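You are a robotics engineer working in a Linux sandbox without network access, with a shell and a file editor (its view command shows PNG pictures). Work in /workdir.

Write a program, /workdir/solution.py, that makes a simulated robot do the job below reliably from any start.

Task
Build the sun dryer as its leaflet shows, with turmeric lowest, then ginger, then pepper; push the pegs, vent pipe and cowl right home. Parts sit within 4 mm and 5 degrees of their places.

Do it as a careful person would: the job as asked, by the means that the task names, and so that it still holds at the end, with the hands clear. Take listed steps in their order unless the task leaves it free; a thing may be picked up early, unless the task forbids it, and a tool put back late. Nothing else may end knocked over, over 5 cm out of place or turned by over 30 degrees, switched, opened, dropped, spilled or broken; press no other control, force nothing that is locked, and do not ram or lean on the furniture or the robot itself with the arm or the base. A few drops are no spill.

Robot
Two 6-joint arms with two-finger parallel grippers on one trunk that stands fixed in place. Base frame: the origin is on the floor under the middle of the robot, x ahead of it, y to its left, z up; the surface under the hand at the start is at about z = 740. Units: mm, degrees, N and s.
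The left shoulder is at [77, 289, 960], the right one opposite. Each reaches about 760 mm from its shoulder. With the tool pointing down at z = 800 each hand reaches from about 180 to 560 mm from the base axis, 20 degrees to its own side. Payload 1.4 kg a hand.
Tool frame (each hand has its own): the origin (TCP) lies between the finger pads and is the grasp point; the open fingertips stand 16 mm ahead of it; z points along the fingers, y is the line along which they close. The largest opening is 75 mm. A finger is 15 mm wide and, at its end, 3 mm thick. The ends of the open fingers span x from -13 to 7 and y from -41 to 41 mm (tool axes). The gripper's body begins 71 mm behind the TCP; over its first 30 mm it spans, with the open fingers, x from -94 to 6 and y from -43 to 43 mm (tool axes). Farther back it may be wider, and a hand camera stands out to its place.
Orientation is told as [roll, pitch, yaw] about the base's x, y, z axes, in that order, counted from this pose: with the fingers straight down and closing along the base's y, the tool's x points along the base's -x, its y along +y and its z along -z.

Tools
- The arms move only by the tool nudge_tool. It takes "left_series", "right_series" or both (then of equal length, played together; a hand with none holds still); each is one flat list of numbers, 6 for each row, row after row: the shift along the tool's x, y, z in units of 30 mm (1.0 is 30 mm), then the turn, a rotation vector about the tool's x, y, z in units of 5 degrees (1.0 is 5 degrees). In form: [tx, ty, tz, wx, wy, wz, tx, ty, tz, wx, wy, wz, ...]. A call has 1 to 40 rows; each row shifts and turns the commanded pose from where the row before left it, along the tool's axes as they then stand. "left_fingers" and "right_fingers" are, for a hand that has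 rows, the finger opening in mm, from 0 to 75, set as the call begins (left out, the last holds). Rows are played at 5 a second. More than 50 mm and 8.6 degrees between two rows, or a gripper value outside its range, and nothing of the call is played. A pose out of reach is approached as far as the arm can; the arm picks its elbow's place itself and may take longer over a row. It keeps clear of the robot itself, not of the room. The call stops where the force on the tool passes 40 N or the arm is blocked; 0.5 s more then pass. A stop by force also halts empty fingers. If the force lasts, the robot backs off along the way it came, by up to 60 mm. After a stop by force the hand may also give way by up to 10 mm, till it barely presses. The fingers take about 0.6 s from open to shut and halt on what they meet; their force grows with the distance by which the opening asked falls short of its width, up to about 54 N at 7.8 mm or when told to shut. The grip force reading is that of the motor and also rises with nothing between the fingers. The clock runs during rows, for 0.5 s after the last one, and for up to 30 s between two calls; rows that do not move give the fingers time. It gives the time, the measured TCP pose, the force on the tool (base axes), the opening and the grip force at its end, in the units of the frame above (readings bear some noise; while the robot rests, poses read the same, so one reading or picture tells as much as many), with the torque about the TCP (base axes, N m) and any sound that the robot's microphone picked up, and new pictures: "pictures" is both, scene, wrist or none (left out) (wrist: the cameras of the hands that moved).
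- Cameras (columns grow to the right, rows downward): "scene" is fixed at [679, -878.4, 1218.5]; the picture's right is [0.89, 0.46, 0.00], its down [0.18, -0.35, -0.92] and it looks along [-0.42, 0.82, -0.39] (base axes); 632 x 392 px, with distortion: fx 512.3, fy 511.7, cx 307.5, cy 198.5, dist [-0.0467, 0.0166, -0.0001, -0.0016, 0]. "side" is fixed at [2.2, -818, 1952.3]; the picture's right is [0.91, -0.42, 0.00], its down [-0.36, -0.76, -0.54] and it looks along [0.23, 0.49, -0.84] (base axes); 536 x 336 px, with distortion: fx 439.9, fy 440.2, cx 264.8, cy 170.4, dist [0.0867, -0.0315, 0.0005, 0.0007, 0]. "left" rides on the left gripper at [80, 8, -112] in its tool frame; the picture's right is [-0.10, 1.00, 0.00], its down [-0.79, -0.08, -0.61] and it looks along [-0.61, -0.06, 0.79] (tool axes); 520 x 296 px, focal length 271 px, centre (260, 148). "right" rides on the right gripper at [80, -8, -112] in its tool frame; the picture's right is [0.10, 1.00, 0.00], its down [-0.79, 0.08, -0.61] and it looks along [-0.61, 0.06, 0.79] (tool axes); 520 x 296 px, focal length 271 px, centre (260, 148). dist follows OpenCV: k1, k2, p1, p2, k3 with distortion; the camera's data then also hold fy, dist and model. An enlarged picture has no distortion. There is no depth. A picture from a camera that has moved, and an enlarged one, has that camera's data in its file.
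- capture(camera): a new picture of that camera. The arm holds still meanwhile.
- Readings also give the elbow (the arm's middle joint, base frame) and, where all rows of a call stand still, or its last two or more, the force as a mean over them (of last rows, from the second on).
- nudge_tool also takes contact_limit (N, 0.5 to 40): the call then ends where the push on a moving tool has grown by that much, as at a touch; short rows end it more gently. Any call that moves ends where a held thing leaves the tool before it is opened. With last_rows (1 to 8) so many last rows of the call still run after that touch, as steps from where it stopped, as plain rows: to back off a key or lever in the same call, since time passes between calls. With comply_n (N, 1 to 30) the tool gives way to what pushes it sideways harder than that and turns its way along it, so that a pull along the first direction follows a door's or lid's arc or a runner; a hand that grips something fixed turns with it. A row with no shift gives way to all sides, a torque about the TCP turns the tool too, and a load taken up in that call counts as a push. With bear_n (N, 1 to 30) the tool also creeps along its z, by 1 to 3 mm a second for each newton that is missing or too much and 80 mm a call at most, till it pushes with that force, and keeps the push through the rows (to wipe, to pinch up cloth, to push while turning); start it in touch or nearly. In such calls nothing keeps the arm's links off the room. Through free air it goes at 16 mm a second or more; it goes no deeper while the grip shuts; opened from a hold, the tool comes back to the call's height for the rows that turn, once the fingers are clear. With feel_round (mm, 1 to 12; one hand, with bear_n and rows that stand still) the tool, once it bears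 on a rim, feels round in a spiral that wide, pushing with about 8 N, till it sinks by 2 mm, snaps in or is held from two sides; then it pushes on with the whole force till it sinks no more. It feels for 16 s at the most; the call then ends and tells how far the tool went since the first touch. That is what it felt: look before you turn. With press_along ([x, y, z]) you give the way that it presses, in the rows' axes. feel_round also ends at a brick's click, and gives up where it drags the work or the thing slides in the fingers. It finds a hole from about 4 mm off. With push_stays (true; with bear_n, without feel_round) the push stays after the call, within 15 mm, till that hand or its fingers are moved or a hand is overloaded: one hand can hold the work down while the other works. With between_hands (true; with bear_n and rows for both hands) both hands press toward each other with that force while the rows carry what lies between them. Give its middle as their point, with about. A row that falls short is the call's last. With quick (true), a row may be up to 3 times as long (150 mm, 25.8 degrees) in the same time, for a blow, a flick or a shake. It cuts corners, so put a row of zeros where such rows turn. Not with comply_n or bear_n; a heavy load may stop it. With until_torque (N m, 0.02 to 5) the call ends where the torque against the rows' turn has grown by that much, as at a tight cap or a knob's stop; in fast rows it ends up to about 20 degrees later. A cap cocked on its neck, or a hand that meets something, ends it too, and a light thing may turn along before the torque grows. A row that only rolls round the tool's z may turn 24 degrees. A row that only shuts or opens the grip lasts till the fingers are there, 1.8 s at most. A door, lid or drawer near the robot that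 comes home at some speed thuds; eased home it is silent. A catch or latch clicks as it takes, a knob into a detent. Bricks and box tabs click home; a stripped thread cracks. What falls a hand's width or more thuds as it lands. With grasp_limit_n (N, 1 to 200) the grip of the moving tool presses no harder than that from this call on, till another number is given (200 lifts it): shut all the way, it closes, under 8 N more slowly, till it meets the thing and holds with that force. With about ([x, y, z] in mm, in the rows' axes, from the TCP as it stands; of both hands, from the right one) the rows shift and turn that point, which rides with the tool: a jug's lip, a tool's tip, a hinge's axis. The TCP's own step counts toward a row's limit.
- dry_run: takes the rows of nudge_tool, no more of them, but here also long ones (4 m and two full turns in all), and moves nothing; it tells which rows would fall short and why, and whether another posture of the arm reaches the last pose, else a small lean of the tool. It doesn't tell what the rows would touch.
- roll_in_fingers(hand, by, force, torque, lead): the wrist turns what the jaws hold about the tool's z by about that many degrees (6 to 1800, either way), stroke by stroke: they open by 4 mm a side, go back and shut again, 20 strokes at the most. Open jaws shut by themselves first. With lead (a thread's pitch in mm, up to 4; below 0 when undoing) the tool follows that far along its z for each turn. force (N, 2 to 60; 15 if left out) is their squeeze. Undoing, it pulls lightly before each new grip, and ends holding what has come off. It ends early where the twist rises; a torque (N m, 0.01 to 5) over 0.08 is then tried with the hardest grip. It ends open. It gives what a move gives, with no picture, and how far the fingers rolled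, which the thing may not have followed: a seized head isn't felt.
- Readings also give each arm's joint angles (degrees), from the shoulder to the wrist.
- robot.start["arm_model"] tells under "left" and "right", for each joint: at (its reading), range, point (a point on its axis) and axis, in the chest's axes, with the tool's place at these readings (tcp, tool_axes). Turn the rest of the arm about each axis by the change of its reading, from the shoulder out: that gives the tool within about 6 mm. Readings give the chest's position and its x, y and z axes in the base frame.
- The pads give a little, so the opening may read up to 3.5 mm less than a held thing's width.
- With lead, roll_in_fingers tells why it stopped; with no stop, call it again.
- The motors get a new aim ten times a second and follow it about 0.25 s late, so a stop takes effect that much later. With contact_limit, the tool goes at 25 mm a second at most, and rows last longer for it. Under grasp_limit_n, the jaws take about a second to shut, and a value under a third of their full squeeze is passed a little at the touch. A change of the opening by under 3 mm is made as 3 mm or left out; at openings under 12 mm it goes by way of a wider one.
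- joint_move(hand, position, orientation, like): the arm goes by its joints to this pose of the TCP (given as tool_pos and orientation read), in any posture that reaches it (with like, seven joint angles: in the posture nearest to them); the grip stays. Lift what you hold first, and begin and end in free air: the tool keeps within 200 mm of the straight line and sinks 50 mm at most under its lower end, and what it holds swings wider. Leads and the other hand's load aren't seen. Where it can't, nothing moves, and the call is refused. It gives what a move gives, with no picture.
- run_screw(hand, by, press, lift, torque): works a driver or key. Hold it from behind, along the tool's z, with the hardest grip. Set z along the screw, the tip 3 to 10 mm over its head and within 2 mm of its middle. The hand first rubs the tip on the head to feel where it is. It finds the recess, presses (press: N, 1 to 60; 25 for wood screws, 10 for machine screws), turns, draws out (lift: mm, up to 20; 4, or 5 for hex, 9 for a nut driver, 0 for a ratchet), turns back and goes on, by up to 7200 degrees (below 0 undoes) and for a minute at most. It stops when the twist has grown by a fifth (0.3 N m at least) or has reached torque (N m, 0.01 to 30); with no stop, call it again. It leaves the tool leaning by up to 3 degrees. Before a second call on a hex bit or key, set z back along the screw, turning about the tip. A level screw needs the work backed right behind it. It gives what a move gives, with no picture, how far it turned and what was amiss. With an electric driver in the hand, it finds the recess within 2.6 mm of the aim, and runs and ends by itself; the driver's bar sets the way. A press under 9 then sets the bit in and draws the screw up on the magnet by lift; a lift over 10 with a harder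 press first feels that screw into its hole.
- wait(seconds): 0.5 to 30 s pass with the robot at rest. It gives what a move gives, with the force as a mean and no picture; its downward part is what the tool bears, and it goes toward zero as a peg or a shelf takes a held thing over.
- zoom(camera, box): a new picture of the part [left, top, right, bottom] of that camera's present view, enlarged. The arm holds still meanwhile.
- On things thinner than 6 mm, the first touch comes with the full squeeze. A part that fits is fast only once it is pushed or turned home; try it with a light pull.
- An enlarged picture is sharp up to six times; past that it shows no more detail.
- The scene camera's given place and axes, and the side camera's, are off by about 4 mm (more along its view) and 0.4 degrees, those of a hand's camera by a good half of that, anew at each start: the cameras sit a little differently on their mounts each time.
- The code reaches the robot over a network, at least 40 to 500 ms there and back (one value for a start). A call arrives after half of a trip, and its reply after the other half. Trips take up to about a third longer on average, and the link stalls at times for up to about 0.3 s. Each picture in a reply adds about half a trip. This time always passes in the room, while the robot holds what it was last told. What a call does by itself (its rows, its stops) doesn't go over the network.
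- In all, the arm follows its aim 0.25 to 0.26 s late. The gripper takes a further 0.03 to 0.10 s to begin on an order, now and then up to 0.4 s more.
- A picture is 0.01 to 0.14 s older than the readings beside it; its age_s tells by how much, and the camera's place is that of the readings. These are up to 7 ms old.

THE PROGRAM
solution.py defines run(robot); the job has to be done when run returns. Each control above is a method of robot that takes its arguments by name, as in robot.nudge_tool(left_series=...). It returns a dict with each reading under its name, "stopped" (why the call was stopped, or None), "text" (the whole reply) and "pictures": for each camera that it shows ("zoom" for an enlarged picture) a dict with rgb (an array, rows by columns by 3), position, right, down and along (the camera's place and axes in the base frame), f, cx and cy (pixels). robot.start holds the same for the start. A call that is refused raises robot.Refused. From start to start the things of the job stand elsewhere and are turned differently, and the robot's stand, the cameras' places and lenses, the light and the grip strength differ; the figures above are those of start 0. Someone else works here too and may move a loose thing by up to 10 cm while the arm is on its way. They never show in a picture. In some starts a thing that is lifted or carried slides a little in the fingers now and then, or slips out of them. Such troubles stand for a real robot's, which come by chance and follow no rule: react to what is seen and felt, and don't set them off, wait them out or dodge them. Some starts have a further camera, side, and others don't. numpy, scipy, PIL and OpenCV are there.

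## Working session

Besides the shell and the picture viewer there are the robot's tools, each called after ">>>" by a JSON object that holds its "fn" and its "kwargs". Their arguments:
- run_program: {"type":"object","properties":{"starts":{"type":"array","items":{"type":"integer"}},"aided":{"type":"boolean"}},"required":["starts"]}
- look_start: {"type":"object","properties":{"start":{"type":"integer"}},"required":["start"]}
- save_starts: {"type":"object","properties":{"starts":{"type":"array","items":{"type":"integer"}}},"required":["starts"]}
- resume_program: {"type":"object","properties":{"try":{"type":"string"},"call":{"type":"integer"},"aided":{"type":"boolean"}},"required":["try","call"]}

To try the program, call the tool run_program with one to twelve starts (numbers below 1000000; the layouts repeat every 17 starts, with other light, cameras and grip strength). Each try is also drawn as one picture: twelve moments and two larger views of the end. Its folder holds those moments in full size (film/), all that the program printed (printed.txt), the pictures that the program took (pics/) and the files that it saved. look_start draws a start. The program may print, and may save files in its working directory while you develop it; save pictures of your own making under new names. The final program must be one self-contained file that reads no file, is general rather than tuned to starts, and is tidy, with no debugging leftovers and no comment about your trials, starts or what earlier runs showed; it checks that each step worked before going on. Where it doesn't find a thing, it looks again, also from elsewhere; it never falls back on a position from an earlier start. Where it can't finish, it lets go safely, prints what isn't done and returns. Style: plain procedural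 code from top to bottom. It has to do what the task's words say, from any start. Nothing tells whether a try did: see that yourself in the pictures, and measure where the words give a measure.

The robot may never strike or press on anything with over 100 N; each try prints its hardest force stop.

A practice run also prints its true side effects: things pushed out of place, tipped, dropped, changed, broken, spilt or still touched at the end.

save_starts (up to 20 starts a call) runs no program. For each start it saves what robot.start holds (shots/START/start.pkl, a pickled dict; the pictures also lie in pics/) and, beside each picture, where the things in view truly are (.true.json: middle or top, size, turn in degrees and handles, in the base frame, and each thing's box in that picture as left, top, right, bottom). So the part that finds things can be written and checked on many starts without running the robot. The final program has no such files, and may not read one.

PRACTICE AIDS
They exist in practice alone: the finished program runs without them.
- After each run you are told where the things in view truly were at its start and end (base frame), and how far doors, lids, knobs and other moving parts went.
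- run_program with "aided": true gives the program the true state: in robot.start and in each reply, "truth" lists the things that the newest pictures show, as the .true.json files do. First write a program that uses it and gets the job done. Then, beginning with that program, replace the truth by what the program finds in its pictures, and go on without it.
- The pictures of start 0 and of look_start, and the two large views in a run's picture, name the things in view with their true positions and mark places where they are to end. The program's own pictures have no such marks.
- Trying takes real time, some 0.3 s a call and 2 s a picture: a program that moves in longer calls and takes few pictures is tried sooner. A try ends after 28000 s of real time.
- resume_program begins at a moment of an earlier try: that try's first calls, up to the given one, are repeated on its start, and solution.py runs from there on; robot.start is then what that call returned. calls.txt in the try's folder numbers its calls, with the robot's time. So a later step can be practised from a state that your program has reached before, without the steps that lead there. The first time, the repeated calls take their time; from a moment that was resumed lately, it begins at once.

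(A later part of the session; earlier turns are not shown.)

```bash
cd /workdir; sed -n '2330,$p' runs/045_start241/log.txt | grep -v "fit \|snap \|  miss" | cut -c1-200 | head -150
```

```text
  grip peg 2 [0.95 0.66] slid [ 1.1   0.   -2.1   0.53 -0.1  -0.33]
  doubt 0.52 helper False
    truth peg 2 in base [115.41  -0.14 181.74] est [115.51   0.3  182.2 ] yaw -180.00 est -179.80 tilt 1 [914.0, 929.0] [47.0, 14.0, 14.0]
== checkpoint hover peg 2 call 592 cpu 51 wall 1097
  [593] 1021s nudge_tool right n1 5.1mm pos[587.0, -120.6, 945.1] F[-6.9, -3.0, -1.4] gap12.9 g53.7 
  [594] 1022s nudge_tool right n1 8.2mm pos[589.3, -115.9, 952.0] F[-6.9, -2.7, -2.1] gap12.9 g53.8 
  [595] 1023s nudge_tool right n1 7.6mm pos[583.4, -116.6, 942.4] F[6.2, 1.4, 0.3] gap12.9 g54.1 
  [596] 1024s nudge_tool right n1 8.9mm pos[589.1, -117.5, 950.8] F[-6.1, -1.0, -1.8] gap12.9 g54.3 
  [597] 1025s nudge_tool right n4 20.0mm pos[583.2, -120.3, 929.8] F[5.6, 2.1, 1.5] gap12.9 g53.6 
  [598] 1026s nudge_tool right n1 3.8mm pos[583.1, -116.5, 932.1] F[-2.4, -1.9, -0.9] gap12.9 g54.0 
  [599] 1028s nudge_tool right n2 5.5mm pos[576.6, -116.2, 931.0] F[8.1, 2.9, 1.8] gap12.9 g53.9 contact_limit=16
  at [21.   -0.    0.49] lag -1.10 [ 1.1   0.12 -0.25 -0.08  0.29 -0.17]
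  [600] 1028s nudge_tool right n1 3.1mm pos[574.6, -116.2, 931.5] F[8.2, 2.6, 0.5] gap12.9 g54.0 contact_limit=16
  at [17.   -0.    0.49] lag 0.98 [-0.96  0.11  0.27  0.14 -0.14  0.14]
  [601] 1030s nudge_tool right n2 5.7mm pos[569.0, -116.2, 931.7] F[5.9, 1.4, 2.0] gap12.9 g53.7 contact_limit=16
  at [13.   -0.    0.49] lag -0.54 [ 0.31  0.07 -0.62  0.05 -0.06  0.14]
  [602] 1032s nudge_tool right n4 12.7mm pos[556.8, -116.5, 931.5] F[1.0, -0.8, -0.3] gap12.9 g53.9 contact_limit=16
  at [0.  0.  0.5] lag 0.46 [-0.56 -0.36 -0.09  0.29 -0.32  0.27]
  [603] 1032s zoom camera=scene box=[213, 141, 319, 206]
  [604] 1032s zoom camera=right box=[137, 17, 398, 166]
  grip peg 2 [0.92 0.92] slid [ 0.26 -0.08 -0.97  0.31 -0.15 -0.12]
  doubt 0.51 helper False
  lead [ 0.26  0.26  0.6  -0.23  0.19 -0.13]
  [605] 1034s nudge_tool right n3 0.0mm pos[556.9, -116.6, 932.0] F[-2.67, -1.22, -1.76] gap25.8 g0.0 right_fingers=26.0
  [606] 1036s nudge_tool right n3 16.0mm pos[556.0, -117.0, 949.3] F[-5.0, -1.7, -2.5] gap25.8 g0.1 
  [607] 1037s nudge_tool right n4 25.8mm pos[559.4, -118.5, 974.8] F[-2.4, -0.5, -1.0] gap25.8 g0.1 
  [608] 1037s zoom camera=right box=[157, 0, 377, 125]
  [609] 1037s zoom camera=scene box=[213, 141, 318, 206]
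  result peg 2 [0.91 0.93] (np.float64(1.6352049060763418), np.float64(0.6434241882198021))
    truth peg 2 in base [ 92.11   0.63 163.94] est [ 92.7    0.5  164.51] yaw -179.00 est -179.40 tilt 0 [897.0, 911.0] [47.0, 14.0, 14.0]
  pinch left 9.60 8.21 72 [ -1.95 -18.91  11.43 -80.23  80.66  56.3 ]
  [610] 1045s nudge_tool right n28 489.7mm pos[322.5, -478.1, 1128.2] F[2.5, -0.4, 2.0] gap25.8 g0.1 
  [611] 1054s nudge_tool left n40 772.4mm pos[550.3, -111.4, 937.8] F[4.3, -1.3, 0.8] gap66.9 g0.0 left_fingers=67.20452022517111
  [612] 1055s nudge_tool left n1 1.2mm pos[549.6, -112.1, 937.9] F[-5.9, 2.8, -0.8] gap66.9 g0.0 left_fingers=67.20452022517111
  [613] 1056s nudge_tool left n2 14.0mm pos[550.9, -108.1, 926.0] F[0.0, -0.1, 1.3] gap66.9 g0.1 
  [614] 1056s zoom camera=left box=[102, 0, 378, 157]
  [615] 1056s zoom camera=scene box=[215, 141, 321, 207]
  [616] 1058s nudge_tool left n1 2.5mm pos[553.0, -109.8, 925.1] F[-4.1, 2.1, 0.4] gap66.9 g0.0 
  [617] 1060s nudge_tool left n5 15.5mm pos[551.5, -112.0, 912.4] F[1.7, -0.1, 0.6] gap66.9 g0.1 contact_limit=14
  [618] 1061s nudge_tool left n1 8.7mm pos[550.1, -110.5, 904.4] F[4.4, -1.6, -0.2] gap66.9 g0.0 
  [619] 1062s nudge_tool left n1 7.8mm pos[551.2, -110.9, 908.2] F[8.3, -2.5, -0.7] gap66.9 g0.1 
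== checkpoint pinch peg 2 call 619 cpu 52 wall 1142
  [620] 1068s nudge_tool left n3 0.0mm pos[554.7, -111.5, 912.2] F[1.01, -0.63, 1.45] gap32.7 g54.1 grasp_limit_n=200 left_fingers=0.0
  [621] 1069s nudge_tool left n3 0.0mm pos[554.8, -111.4, 912.2] F[-0.66, -0.27, 1.22] gap32.7 g54.2 grasp_limit_n=200 left_fingers=0.0
  [622] 1071s nudge_tool left n3 0.0mm pos[554.3, -111.8, 912.3] F[3.96, -1.45, 1.74] gap33.4 g19.3 grasp_limit_n=15 left_fingers=0.0
  [623] 1072s nudge_tool left n3 0.0mm pos[553.5, -111.9, 912.1] F[4.85, -1.98, 1.56] gap33.8 g8.0 grasp_limit_n=4 left_fingers=0.0
  [624] 1074s nudge_tool left n3 0.0mm pos[552.8, -111.7, 911.4] F[-1.07, 0.78, 0.24] gap52.1 g0.1 grasp_limit_n=4 left_fingers=52.0
  [625] 1075s nudge_tool left n3 0.0mm pos[552.8, -111.8, 911.4] F[-1.73, 1.24, -0.01] gap52.1 g0.2 grasp_limit_n=200 left_fingers=52.0
  [626] 1076s nudge_tool left n3 18.3mm pos[551.4, -109.7, 924.4] F[-0.5, -0.6, -2.3] gap52.1 g0.1 
  [627] 1078s nudge_tool left n4 25.9mm pos[553.5, -110.7, 950.2] F[7.6, -3.4, -1.2] gap52.1 g0.0 
  [628] 1078s zoom camera=left box=[124, 0, 350, 129]
  [629] 1078s zoom camera=scene box=[216, 141, 321, 206]
  pinched 32.70 [0.91 0.63] [-2.68  0.46  0.07 -0.41  0.18  1.55]
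    truth peg 2 in base [ 84.13   0.77 163.93] est [ 85.89  -0.24 164.74] yaw -179.00 est -178.50 tilt 0 [897.0, 911.0] [47.0, 14.0, 14.0]
  pinch right 2.68 7.83 80 [  -1.5    13.67   17.68  104.29 -103.55   40.73]
  [630] 1088s nudge_tool left n40 768.6mm pos[291.6, 467.4, 1116.5] F[1.1, -0.4, -0.1] gap52.1 g0.1 
  [631] 1089s nudge_tool left n1 1.0mm pos[290.2, 466.8, 1116.6] F[-0.6, -0.4, -3.4] gap52.1 g0.0 
  [632] 1095s nudge_tool right n26 452.3mm pos[539.7, -140.1, 962.5] F[1.4, 0.7, 0.3] gap52.8 g0.0 right_fingers=53.36676061023104
  [633] 1097s nudge_tool right n2 13.4mm pos[540.7, -142.9, 946.7] F[0.5, 0.2, 0.6] gap52.8 g0.0 
  [634] 1097s zoom camera=right box=[119, 36, 380, 184]
  [635] 1097s zoom camera=scene box=[215, 141, 321, 207]
  [636] 1099s nudge_tool right n1 5.6mm pos[541.3, -143.7, 952.1] F[-0.5, 0.9, -1.7] gap52.8 g0.1 
  [637] 1101s nudge_tool right n5 23.4mm pos[541.5, -140.6, 933.9] F[0.3, 0.2, 1.0] gap52.8 g0.0 contact_limit=14
  [638] 1102s nudge_tool right n1 2.3mm pos[539.3, -140.3, 932.5] F[6.7, -0.8, -0.9] gap52.8 g0.0 
== checkpoint pinch peg 2 call 638 cpu 53 wall 1188
  [639] 1108s nudge_tool right n3 0.0mm pos[541.0, -140.7, 932.8] F[-1.07, 0.38, -2.13] gap33.1 g53.9 grasp_limit_n=200 right_fingers=0.0
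  [640] 1109s nudge_tool right n3 0.0mm pos[541.0, -140.7, 932.8] F[-1.26, 0.2, -2.31] gap33.1 g54.0 grasp_limit_n=200 right_fingers=0.0
  [641] 1111s nudge_tool right n3 0.0mm pos[540.9, -140.5, 932.8] F[3.5, -0.53, 0.19] gap33.4 g18.4 grasp_limit_n=15 right_fingers=0.0
  [642] 1112s nudge_tool right n3 0.0mm pos[540.4, -141.0, 932.5] F[1.74, -0.02, -0.2] gap33.8 g7.5 grasp_limit_n=4 right_fingers=0.0
  [643] 1114s nudge_tool right n3 0.0mm pos[540.4, -140.5, 932.6] F[-1.42, 0.11, -0.37] gap51.7 g0.0 grasp_limit_n=4 right_fingers=52.0
  [644] 1115s nudge_tool right n3 0.0mm pos[540.4, -140.5, 932.7] F[-2.18, 0.36, -0.19] gap51.7 g0.1 grasp_limit_n=200 right_fingers=52.0
  [645] 1117s nudge_tool right n3 19.9mm pos[539.2, -141.1, 951.1] F[0.5, -0.4, -1.7] gap51.7 g0.0 
  [646] 1118s nudge_tool right n3 22.0mm pos[541.5, -145.5, 974.9] F[-4.3, 1.7, -0.6] gap51.7 g0.0 
  [647] 1118s zoom camera=right box=[174, 76, 323, 160]
  [648] 1118s zoom camera=scene box=[216, 141, 321, 206]
  pinched 33.10 [0.91 0.92] [-0.02  0.29 -0.17  1.26  0.41 -0.01]
    truth peg 2 in base [ 83.15  -0.28 163.92] est [ 83.4   -0.16 164.45] yaw -180.00 est 179.90 tilt 0 [897.0, 911.0] [47.0, 14.0, 14.0]
  home? peg 2 1.19 1.33
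  [649] 1128s nudge_tool right n40 203.8mm pos[363.4, -111.3, 990.9] F[-1.7, -1.7, -1.8] gap11.8 g0.1 right_fingers=12.0
  [650] 1128s zoom camera=right box=[173, 15, 355, 118]
  [651] 1128s zoom camera=scene box=[276, 143, 382, 208]
  inspected peg 1 [0.8  0.88] 3.52
    truth peg 1 in base [-83.83  -0.44 164.09] est [-83.17  -0.38 164.43] yaw 0.00 est 0.10 tilt 0 [897.0, 911.0] [47.0, 14.0, 14.0]
  [652] 1133s nudge_tool right n13 144.9mm pos[506.9, -118.2, 993.5] F[3.2, 2.7, 1.4] gap11.8 g0.1 right_fingers=12.0
  [653] 1133s zoom camera=right box=[162, 11, 352, 119]
  [654] 1133s zoom camera=scene box=[214, 139, 319, 205]
  inspected peg 2 [0.92 0.88] -0.12
    truth peg 2 in base [ 83.17  -0.18 163.91] est [ 83.22  -0.17 164.5 ] yaw -180.00 est -179.90 tilt 0 [897.0, 911.0] [47.0, 14.0, 14.0]
  pinch right 3.50 5.82 828 [  -2.39  -14.11   17.35 -109.35  108.61   23.05]
  [655] 1137s nudge_tool right n13 149.0mm pos[363.3, -132.6, 965.7] F[2.1, 1.1, 1.6] gap55.5 g0.1 right_fingers=55.00995728219391
  [656] 1139s nudge_tool right n3 15.4mm pos[362.3, -133.6, 951.6] F[-1.2, 0.7, 0.6] gap55.5 g0.1 
  [657] 1139s zoom camera=right box=[119, 4, 388, 157]
  [658] 1139s zoom camera=scene box=[273, 145, 378, 210]
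  [659] 1141s nudge_tool right n1 2.9mm pos[360.4, -130.2, 951.6] F[-2.2, -0.2, -0.4] gap55.5 g0.0 
  [660] 1142s nudge_tool right n1 3.8mm pos[364.4, -131.9, 951.8] F[-3.1, 0.8, -1.9] gap55.5 g0.1 
  [661] 1143s nudge_tool right n1 1.5mm pos[362.6, -132.9, 951.4] F[3.1, 1.6, 0.0] gap55.5 g0.0 
  [662] 1145s nudge_tool right n5 20.2mm pos[361.0, -131.4, 933.1] F[-0.1, -0.8, 1.8] gap55.5 g0.0 contact_limit=14
  [663] 1146s nudge_tool right n1 1.5mm pos[361.8, -130.6, 934.0] F[-2.7, -1.4, -1.1] gap55.5 g0.0 
== checkpoint pinch peg 1 call 663 cpu 55 wall 1258
  [664] 1152s nudge_tool right n3 0.0mm pos[357.8, -130.8, 933.6] F[1.1, -0.97, 4.05] gap33.1 g54.0 grasp_limit_n=200 right_fingers=0.0
  [665] 1153s nudge_tool right n3 0.0mm pos[357.7, -130.8, 933.6] F[0.78, -1.09, 4.09] gap33.1 g53.9 grasp_limit_n=200 right_fingers=0.0
  [666] 1155s nudge_tool right n3 0.0mm pos[358.9, -131.4, 933.4] F[-2.11, -1.17, 1.0] gap33.4 g18.9 grasp_limit_n=15 right_fingers=0.0
  [667] 1156s nudge_tool right n3 0.0mm pos[359.1, -131.5, 933.5] F[0.14, -0.01, 2.06] gap33.8 g7.3 grasp_limit_n=4 right_fingers=0.0
  [668] 1158s nudge_tool right n3 0.0mm pos[360.0, -131.3, 933.4] F[-0.3, -0.35, 0.98] gap52.1 g0.0 grasp_limit_n=4 right_fingers=52.0
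  [669] 1159s nudge_tool right n3 0.0mm pos[360.0, -131.3, 933.4] F[-0.28, -0.05, 0.65] gap52.1 g0.0 grasp_limit_n=200 right_fingers=52.0
  [670] 1160s nudge_tool right n3 19.6mm pos[362.5, -130.9, 952.4] F[0.4, 0.6, -1.1] gap52.1 g0.0 
  [671] 1162s nudge_tool right n3 23.0mm pos[361.0, -131.9, 976.2] F[0.1, 0.6, -2.3] gap52.1 g0.1 
  [672] 1162s zoom camera=right box=[171, 7, 342, 105]
  [673] 1162s zoom camera=scene box=[273, 145, 378, 210]
  pinched 33.10 [0.88 0.86] [-3.72 -0.71 -0.23  0.88 -0.07  0.17]
    truth peg 1 in base [-83.72  -0.12 164.14] est [-83.23   0.17 164.5 ] yaw 0.00 est 0.20 tilt 0 [897.0, 911.0] [47.0, 14.0, 14.0]
  pinch left 3.72 6.17 776 [ -2.85  14.18  17.26 102.56 112.79 -24.43]
  [674] 1170s nudge_tool right n30 403.6mm pos[325.2, -480.3, 1131.4] F[-0.9, 1.5, -1.7] gap52.1 g0.0 
  [675] 1179s nudge_tool left n40 694.8mm pos[370.5, -107.1, 944.2] F[4.1, -3.2, 0.7] gap55.9 g0.1 left_fingers=55.442718989222726
  [676] 1180s nudge_tool left n1 1.2mm pos[369.7, -107.1, 942.8] F[0.4, -0.5, -1.1] gap55.9 g0.1 left_fingers=55.442718989222726
  [677] 1181s nudge_tool left n2 6.4mm pos[368.9, -105.1, 936.8] F[2.8, -3.7, 1.1] gap55.9 g0.1 
  [678] 1181s zoom camera=left box=[147, 9, 404, 155]
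  [679] 1181s zoom camera=scene box=[273, 145, 378, 210]
  [680] 1183s nudge_tool left n1 3.7mm pos[371.8, -104.2, 937.0] F[3.8, -5.2, 1.2] gap55.9 g0.0 
  [681] 1185s nudge_tool left n5 20.8mm pos[372.5, -105.1, 920.9] F[0.4, -0.2, 0.9] gap55.9 g0.0 contact_limit=14
  [682] 1186s nudge_tool left n1 3.1mm pos[371.4, -104.2, 916.7] F[-0.3, -0.2, 1.1] gap55.9 g0.0 
  [683] 1187s nudge_tool left n1 1.8mm pos[370.6, -104.5, 916.5] F[1.5, -1.6, 0.3] gap55.9 g0.0 
  [684] 1188s nudge_tool left n1 1.6mm pos[371.2, -105.8, 919.4] F[-3.1, 4.0, -1.2] gap55.9 g0.0 
  [685] 1189s nudge_tool left n1 1.8mm pos[371.7, -104.7, 917.7] F[1.0, -1.9, -0.2] gap55.9 g0.1 
== checkpoint pinch peg 1 call 685 cpu 56 wall 1324
  [686] 1195s nudge_tool left n3 0.0mm pos[368.0, -103.7, 917.9] F[1.1, 0.34, 3.25] gap33.4 g53.6 grasp_limit_n=200 left_fingers=0.0
  [687] 1197s nudge_tool left n3 0.0mm pos[367.9, -103.7, 917.9] F[0.92, 0.41, 3.2] gap33.4 g53.7 grasp_limit_n=200 left_fingers=0.0
  [688] 1198s nudge_tool left n3 0.0mm pos[369.5, -103.9, 917.4] F[0.98, -0.44, 2.05] gap34.2 g16.5 grasp_limit_n=15 left_fingers=0.0
  [689] 1200s nudge_tool left n3 0.0mm pos[369.3, -104.7, 917.7] F[-0.49, 0.96, 0.9] gap35.0 g6.2 grasp_limit_n=4 left_fingers=0.0
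  [690] 1201s nudge_tool left n3 0.0mm pos[371.6, -105.6, 919.3] F[0.75, -0.88, 0.12] gap52.1 g0.0 grasp_limit_n=4 left_fingers=52.0
  [691] 1203s nudge_tool left n3 0.0mm pos[371.7, -105.7, 919.3] F[-2.16, 2.65, -0.7] gap52.1 g0.0 grasp_limit_n=200 left_fingers=52.0
  [692] 1204s nudge_tool left n3 18.7mm pos[371.4, -105.3, 935.3] F[-3.4, 4.0, -1.3] gap52.1 g0.0 
  [693] 1206s nudge_tool left n4 23.4mm pos[371.6, -105.2, 960.9] F[-4.1, 5.5, -1.7] gap52.1 g0.0 
  [694] 1206s zoom camera=left box=[174, 8, 349, 108]
  [695] 1206s zoom camera=scene box=[273, 145, 378, 210]
  pinched 33.40 [0.85 0.9 ] [-3.01 -0.18 -0.17  0.56  0.02  0.08]
    truth peg 1 in base [-82.65  -0.07 164.18] est [-82.43   0.73 164.58] yaw 0.00 est 0.10 tilt 0 [897.0, 911.0] [47.0, 14.0, 14.0]
  pinch right 3.01 6.08 806 [  -2.4   -12.17   18.26 -110.89  108.44   21.63]
  [696] 1216s nudge_tool left n40 684.6mm pos[288.4, 470.3, 1117.8] F[1.5, 0.3, 1.2] gap52.1 g0.1 
  [697] 1217s nudge_tool left n1 0.8mm pos[288.3, 470.3, 1117.8] F[1.1, -0.2, 0.8] gap52.1 g0.1 
  [698] 1224s nudge_tool right n30 418.6mm pos[362.4, -127.1, 960.8] F[2.0, 0.3, 0.3] gap55.1 g0.0 right_fingers=54.01939548767814
  [699] 1225s nudge_tool right n2 10.5mm pos[364.0, -130.9, 953.9] F[-3.0, -0.5, 0.2] gap55.1 g0.0 
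  [700] 1225s zoom camera=right box=[123, 0, 395, 155]
  [701] 1225s zoom camera=scene box=[273, 145, 378, 210]
  [702] 1227s nudge_tool right n1 5.2mm pos[361.1, -127.8, 952.9] F[0.3, -0.8, 0.2] gap55.1 g0.1 
  [703] 1228s nudge_tool right n1 3.9mm pos[362.3, -130.5, 952.4] F[1.1, 2.5, 0.0] gap55.1 g0.1 
  [704] 1230s nudge_tool right n5 19.4mm pos[363.6, -130.0, 935.1] F[-1.3, -0.6, 0.3] gap55.1 g0.1 contact_limit=14
  [705] 1231s nudge_tool right n1 2.0mm pos[362.3, -129.1, 934.7] F[1.9, -0.4, 0.1] gap55.1 g0.0 
== checkpoint pinch peg 1 call 705 cpu 57 wall 1388
  [706] 1237s nudge_tool right n3 0.0mm pos[357.3, -129.2, 934.8] F[-1.19, -0.84, 2.83] gap33.1 g54.4 grasp_limit_n=200 right_fingers=0.0
```

```bash
cd /workdir; cat dev/hooks.py | head -150; ls runs/045_start241/ | head -60; grep -n "truth side\|result side" runs/045_start241/log.txt | cut -c1-170
```

```text
# ---- dev hooks
import os as _os,pickle as _pk,time as _tm,json as _js,glob as _gl
np.set_printoptions(precision=2,suppress=True,linewidth=170)
DEV=dict(log=None,calls=0,truth=[],t=0,pics=0,t0=_tm.time())
_NAME={'slate dryer base':'base','dryer side':'side','black back panel':'back','turmeric tray':'turmeric','ginger tray':'ginger','pepper tray':'pepper','framed front pane':'pane','glazed dryer roof':'roof','roof peg':'peg','black vent pipe':'pipe','vent cowl':'cowl','panel holder':'holder','sun dryer leaflet':'leaflet'}
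def log(*a):
    s=' '.join(f'{x:.2f}' if isinstance(x,float) else str(x) for x in a)
    if DEV['log']: DEV['log'].write(s+'\n');DEV['log'].flush()
    elif DEV.get('echo'): print(s)
def tw(T): return np.round(to_twist(T)*[1,1,1,57.3,57.3,57.3],2)
def note_fit(picture,name,fit):
    d=apart(relative(name,picture['eye'])[0],fit['pose'])
    log(f"      fit {picture['camera']} f{picture['f']:.0f} {name} m{fit['match']:.2f} n{fit['worth']:.0f} w{fit['width']:.1f} d{d[0]:.1f}mm {d[1]:.1f}deg")
class Proxy:
    def __init__(s,r): s.r=r;s.start=r.start;s.Refused=r.Refused;DEV['truth']=r.start.get('truth',[])
    def __getattr__(s,k):
        f=getattr(s.r,k)
        def g(**a):
            r=f(**a);DEV['calls']+=1;DEV['t']=r.get('time_s',DEV['t']);DEV['reply']=r
            if r.get('truth'): DEV['truth']=r['truth'];keep_truth()
            h=[h for h in HANDS if h+'_series' in a]
            o=f"  [{DEV['calls']}] {DEV['t']:.0f}s {k}"
            if h:
                h=h[0];rows=np.reshape(a[h+'_series'],(-1,6))
                o+=f" {h} n{len(rows)} {np.linalg.norm(rows[:,:3],axis=1).sum()*30:.1f}mm pos{r[h+'_tool_pos']} F{r.get(h+'_mean force',r[h+'_ft_force'])} gap{r[h+'_finger_gap']} g{r[h+'_finger_force']}"
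            o+=' '+' '.join(f'{x}={y}' for x,y in a.items() if not x.endswith('_series'))
            if r.get('stopped'): o+=' STOPPED '+str(r['stopped'])
            extra=[l for l in r['text'].splitlines() if not l.startswith(('time_s','left_','right_','chest','left joints','right joints'))]
            if extra and k not in('zoom','capture'): o+=' || '+' '.join(extra)[:400]
            log(o);return r
        return g
def dev_start(robot):
    DEV['log']=open('log.txt','w');DEV['s']=int(_os.getcwd().split('start')[-1].split('_')[0]);return Proxy(robot)
def checkpoint(tag):
    d={k:v for k,v in W.items() if k not in('robot','layers','pictures')}
    _pk.dump((d,DEV['calls']),open(f"ck_{DEV['calls']:04d}_{tag.replace(' ','')}.pkl",'wb'));log('== checkpoint',tag,'call',DEV['calls'],f"cpu {_tm.process_time():.0f} wall {_tm.time()-DEV['t0']:.0f}")
def restore(path):
    d,DEV['calls']=_pk.load(open(path,'rb'));W.update(d)
def _tpose(t):
    n=_NAME[t['name']];c=t['centre'];T=shift(c[0],c[1],t['foot_top_z'][0])@turn('z',t['yaw'])
    if n=='side': return T@shift(-5)
    if n=='leaflet': return T@turn('z',90)@shift(-96.5)@REST_POSES[n][0]
    return T@REST_POSES[KIND.get(n,n)][0]
def dev_layout(s):
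    th={}
    for f in sorted(_gl.glob(f'/workdir/shots/{s%17}/pics/*.true.json')):
        for t in _js.load(open(f))['things']:
            if t['name'] in _NAME: th[(t['name'],tuple(t['centre']))]=t
    out={}
    for t in sorted(th.values(),key=lambda t:-t['centre'][1]):
        n=_NAME[t['name']]
        if n in('side','peg'): n+=' 2' if n+' 1' in out else ' 1'
        out[n]=_tpose(t)
    if 'holder' not in out: out['holder']=out['side 1']@inv(IN_HOLDER['side 1'])
    return out
def log_truth(name):
    """true middle of a thing against the estimate, in the dryer's axes"""
    c=apply(pose(name),model_of(name)['middle'])[0]
    L=[t for t in DEV['truth'] if _NAME.get(t['name'])==name.split()[0]]
    if not L: return
    t=min(L,key=lambda t:np.linalg.norm(t['centre']-c));B=pose('base')
    log('    truth',name,'in base',(t['centre']-DEV.get('tbase',B[:3,3]))@B[:3,:3],'est',apply(inv(B),c)[0],'yaw',t['yaw'],'est',round(heading(pose(name)),1),'tilt',t.get('tilt'),t['foot_top_z'],t['size'])
def note_picture(picture,names):
    if not DEV['log'] or not picture or picture.get('noted'): return
    picture['noted']=1;_os.makedirs('snap',exist_ok=True)
    d={k:v for k,v in W.items() if k not in('robot','layers','pictures')}
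    picture.setdefault('call',DEV['calls']);k=picture['call']
    while _os.path.exists(f'snap/{k}.pkl'): k=str(k)+'b'
    _pk.dump((d,picture,list(names)),open(f'snap/{k}.pkl','wb'));log('    snap',k)
def note_survey(pictures):
    if DEV['log'] and not _os.path.exists('survey.pkl'):
        _pk.dump(({k:v for k,v in W.items() if k not in('robot','layers')},[{k:v for k,v in p.items() if k!='shades'} for p in pictures],DEV['truth']),open('survey_done.pkl','wb'))
def keep_truth():
    for t in DEV['truth']:
        if _NAME.get(t['name'])=='base': DEV['tbase']=np.array(t['centre'])-(0,0,20)
    if 'tbase' not in DEV or not W.get('homes'): return
    R=pose('base')[:3,:3]
    for t in DEV['truth']:
        n=_NAME.get(t['name']);c=(t['centre']-DEV['tbase'])@R
        names=[m for m in STEPS if m.split()[0]==n]
        if names:
            m=min(names,key=lambda m:np.linalg.norm(apply(pose(m),model_of(m)['middle'])[0]-t['centre']))
            DEV.setdefault('off',{})[m]=(c-apply(W['homes'][m],model_of(m)['middle'])[0],t['tilt'])
def dev_end():
    if DEV['truth']:
        control('capture',camera='scene');o=DEV.get('off',{})
        log('VERDICT',' '.join(f"{m}:{np.linalg.norm(o[m][0]):.1f}" for m in STEPS if m in o));log('OFFS',{m:np.round(v[0],1).tolist() for m,v in o.items()})
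    checkpoint('end');print('setbacks',W['setbacks'],'cpu',round(_tm.process_time()))
def note_seek(name,pictures):
    if DEV['log'] and name in W['nodes'] and DEV.setdefault('seeks',{}).setdefault(name,0)<2:
        DEV['seeks'][name]+=1
        _pk.dump(({k:v for k,v in W.items() if k not in('robot','layers')},[{k:v for k,v in p.items() if k!='shades'} for p in pictures],DEV['truth'],name),open(f"seek_{DEV['calls']:04d}_{name.replace(' ','')}.pkl",'wb'))
        log('  SEEK',name,[(t['centre'],t['yaw'],t['tilt'],t['foot_top_z']) for t in DEV['truth'] if _NAME.get(t['name'])==name.split()[0]])
calls.txt
ck_0034_side1.pkl
ck_0061_hoverside1.pkl
ck_0072_side1.pkl
ck_0096_hoverside1.pkl
ck_0111_side2.pkl
ck_0138_hoverside2.pkl
ck_0153_side2.pkl
ck_0183_hoverside2.pkl
ck_0199_back.pkl
ck_0224_hoverback.pkl
ck_0244_turmeric.pkl
ck_0271_hoverturmeric.pkl
ck_0294_ginger.pkl
ck_0315_hoverginger.pkl
ck_0337_pepper.pkl
ck_0385_pepper.pkl
ck_0407_hoverpepper.pkl
ck_0428_pane.pkl
ck_0454_hoverpane.pkl
ck_0473_roof.pkl
ck_0496_hoverroof.pkl
ck_0511_peg1.pkl
ck_0534_hoverpeg1.pkl
ck_0556_pinchpeg1.pkl
ck_0566_peg2.pkl
ck_0592_hoverpeg2.pkl
ck_0619_pinchpeg2.pkl
ck_0638_pinchpeg2.pkl
ck_0663_pinchpeg1.pkl
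ck_0685_pinchpeg1.pkl
ck_0705_pinchpeg1.pkl
ck_0725_pinchpeg1.pkl
ck_0743_pinchpeg1.pkl
ck_0762_pinchpeg1.pkl
ck_0784_pinchpeg1.pkl
ck_0797_end.pkl
film
film.png
log.txt
pics
printed.txt
seek_0385_pepper.pkl
snap
solution.py
survey_done.pkl
241:    truth side 1 in base [ 100.46 -198.66   92.22] est [  99.34 -198.96   92.68] yaw -92.00 est -92.30 tilt 0 [752.0, 912.0] [26.0, 140.0, 160.0]
335:    truth side 1 in base [-225.7   -52.03  123.54] est [-226.51  -53.89  123.93] yaw 4.00 est 3.60 tilt 1 [781.0, 944.0] [26.0, 140.0, 160.0]
373:  result side 1 [0.83 0.8 ] (np.float64(3.6445448388895625), np.float64(0.19065995509378525))
374:    truth side 1 in base [-224.75  -50.33   80.49] est [-226.52  -49.58   80.58] yaw 4.00 est 4.00 tilt 0 [740.0, 900.0] [26.0, 140.0, 160.0]
411:    truth side 1 in base [-224.75  -50.33   80.49] est [-226.28  -49.43   80.63] yaw 4.00 est 4.10 tilt 0 [740.0, 900.0] [26.0, 140.0, 160.0]
464:    truth side 1 in base [ 74.25   1.16 131.86] est [ 74.8    0.87 131.87] yaw -180.00 est 179.90 tilt 0 [791.0, 952.0] [26.0, 140.0, 160.0]
505:  result side 1 [0.86 0.91] (np.float64(0.6466976518039288), np.float64(0.13039418234581537))
506:    truth side 1 in base [75.11  0.21 99.92] est [ 74.95   0.51 100.38] yaw -180.00 est 179.90 tilt 0 [760.0, 920.0] [26.0, 140.0, 160.0]
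542:    truth side 2 in base [  98.89 -248.74   91.75] est [  97.78 -250.09   92.06] yaw 88.00 est 87.60 tilt 0 [752.0, 912.0] [26.0, 140.0, 160.0]
606:    truth side 2 in base [-206.18  422.32  121.39] est [-204.32  424.67  121.93] yaw 173.00 est 172.30 tilt 1 [780.0, 942.0] [26.0, 140.0, 160.0]
646:  result side 2 [0.86 0.9 ] (np.float64(2.763273363001723), np.float64(0.11596067574365938))
647:    truth side 2 in base [-204.27  424.28   80.57] est [-203.19  426.97   80.67] yaw 173.00 est 172.30 tilt 0 [740.0, 900.0] [26.0, 140.0, 160.0]
682:    truth side 2 in base [-204.25  424.3    80.56] est [-203.01  426.77   80.71] yaw 173.00 est 172.30 tilt 0 [740.0, 900.0] [26.0, 140.0, 160.0]
743:    truth side 2 in base [-74.67  -1.48 130.18] est [-74.99  -0.98 131.01] yaw 0.00 est -0.10 tilt 0 [790.0, 951.0] [26.0, 140.0, 160.0]
790:  result side 2 [0.88 0.91] (np.float64(1.1095581073669196), np.float64(0.24918169124754155))
791:    truth side 2 in base [-74.72  -0.45 100.21] est [-75.17  -0.85 100.7 ] yaw 0.00 est -0.30 tilt 0 [760.0, 920.0] [26.0, 140.0, 160.0]
```

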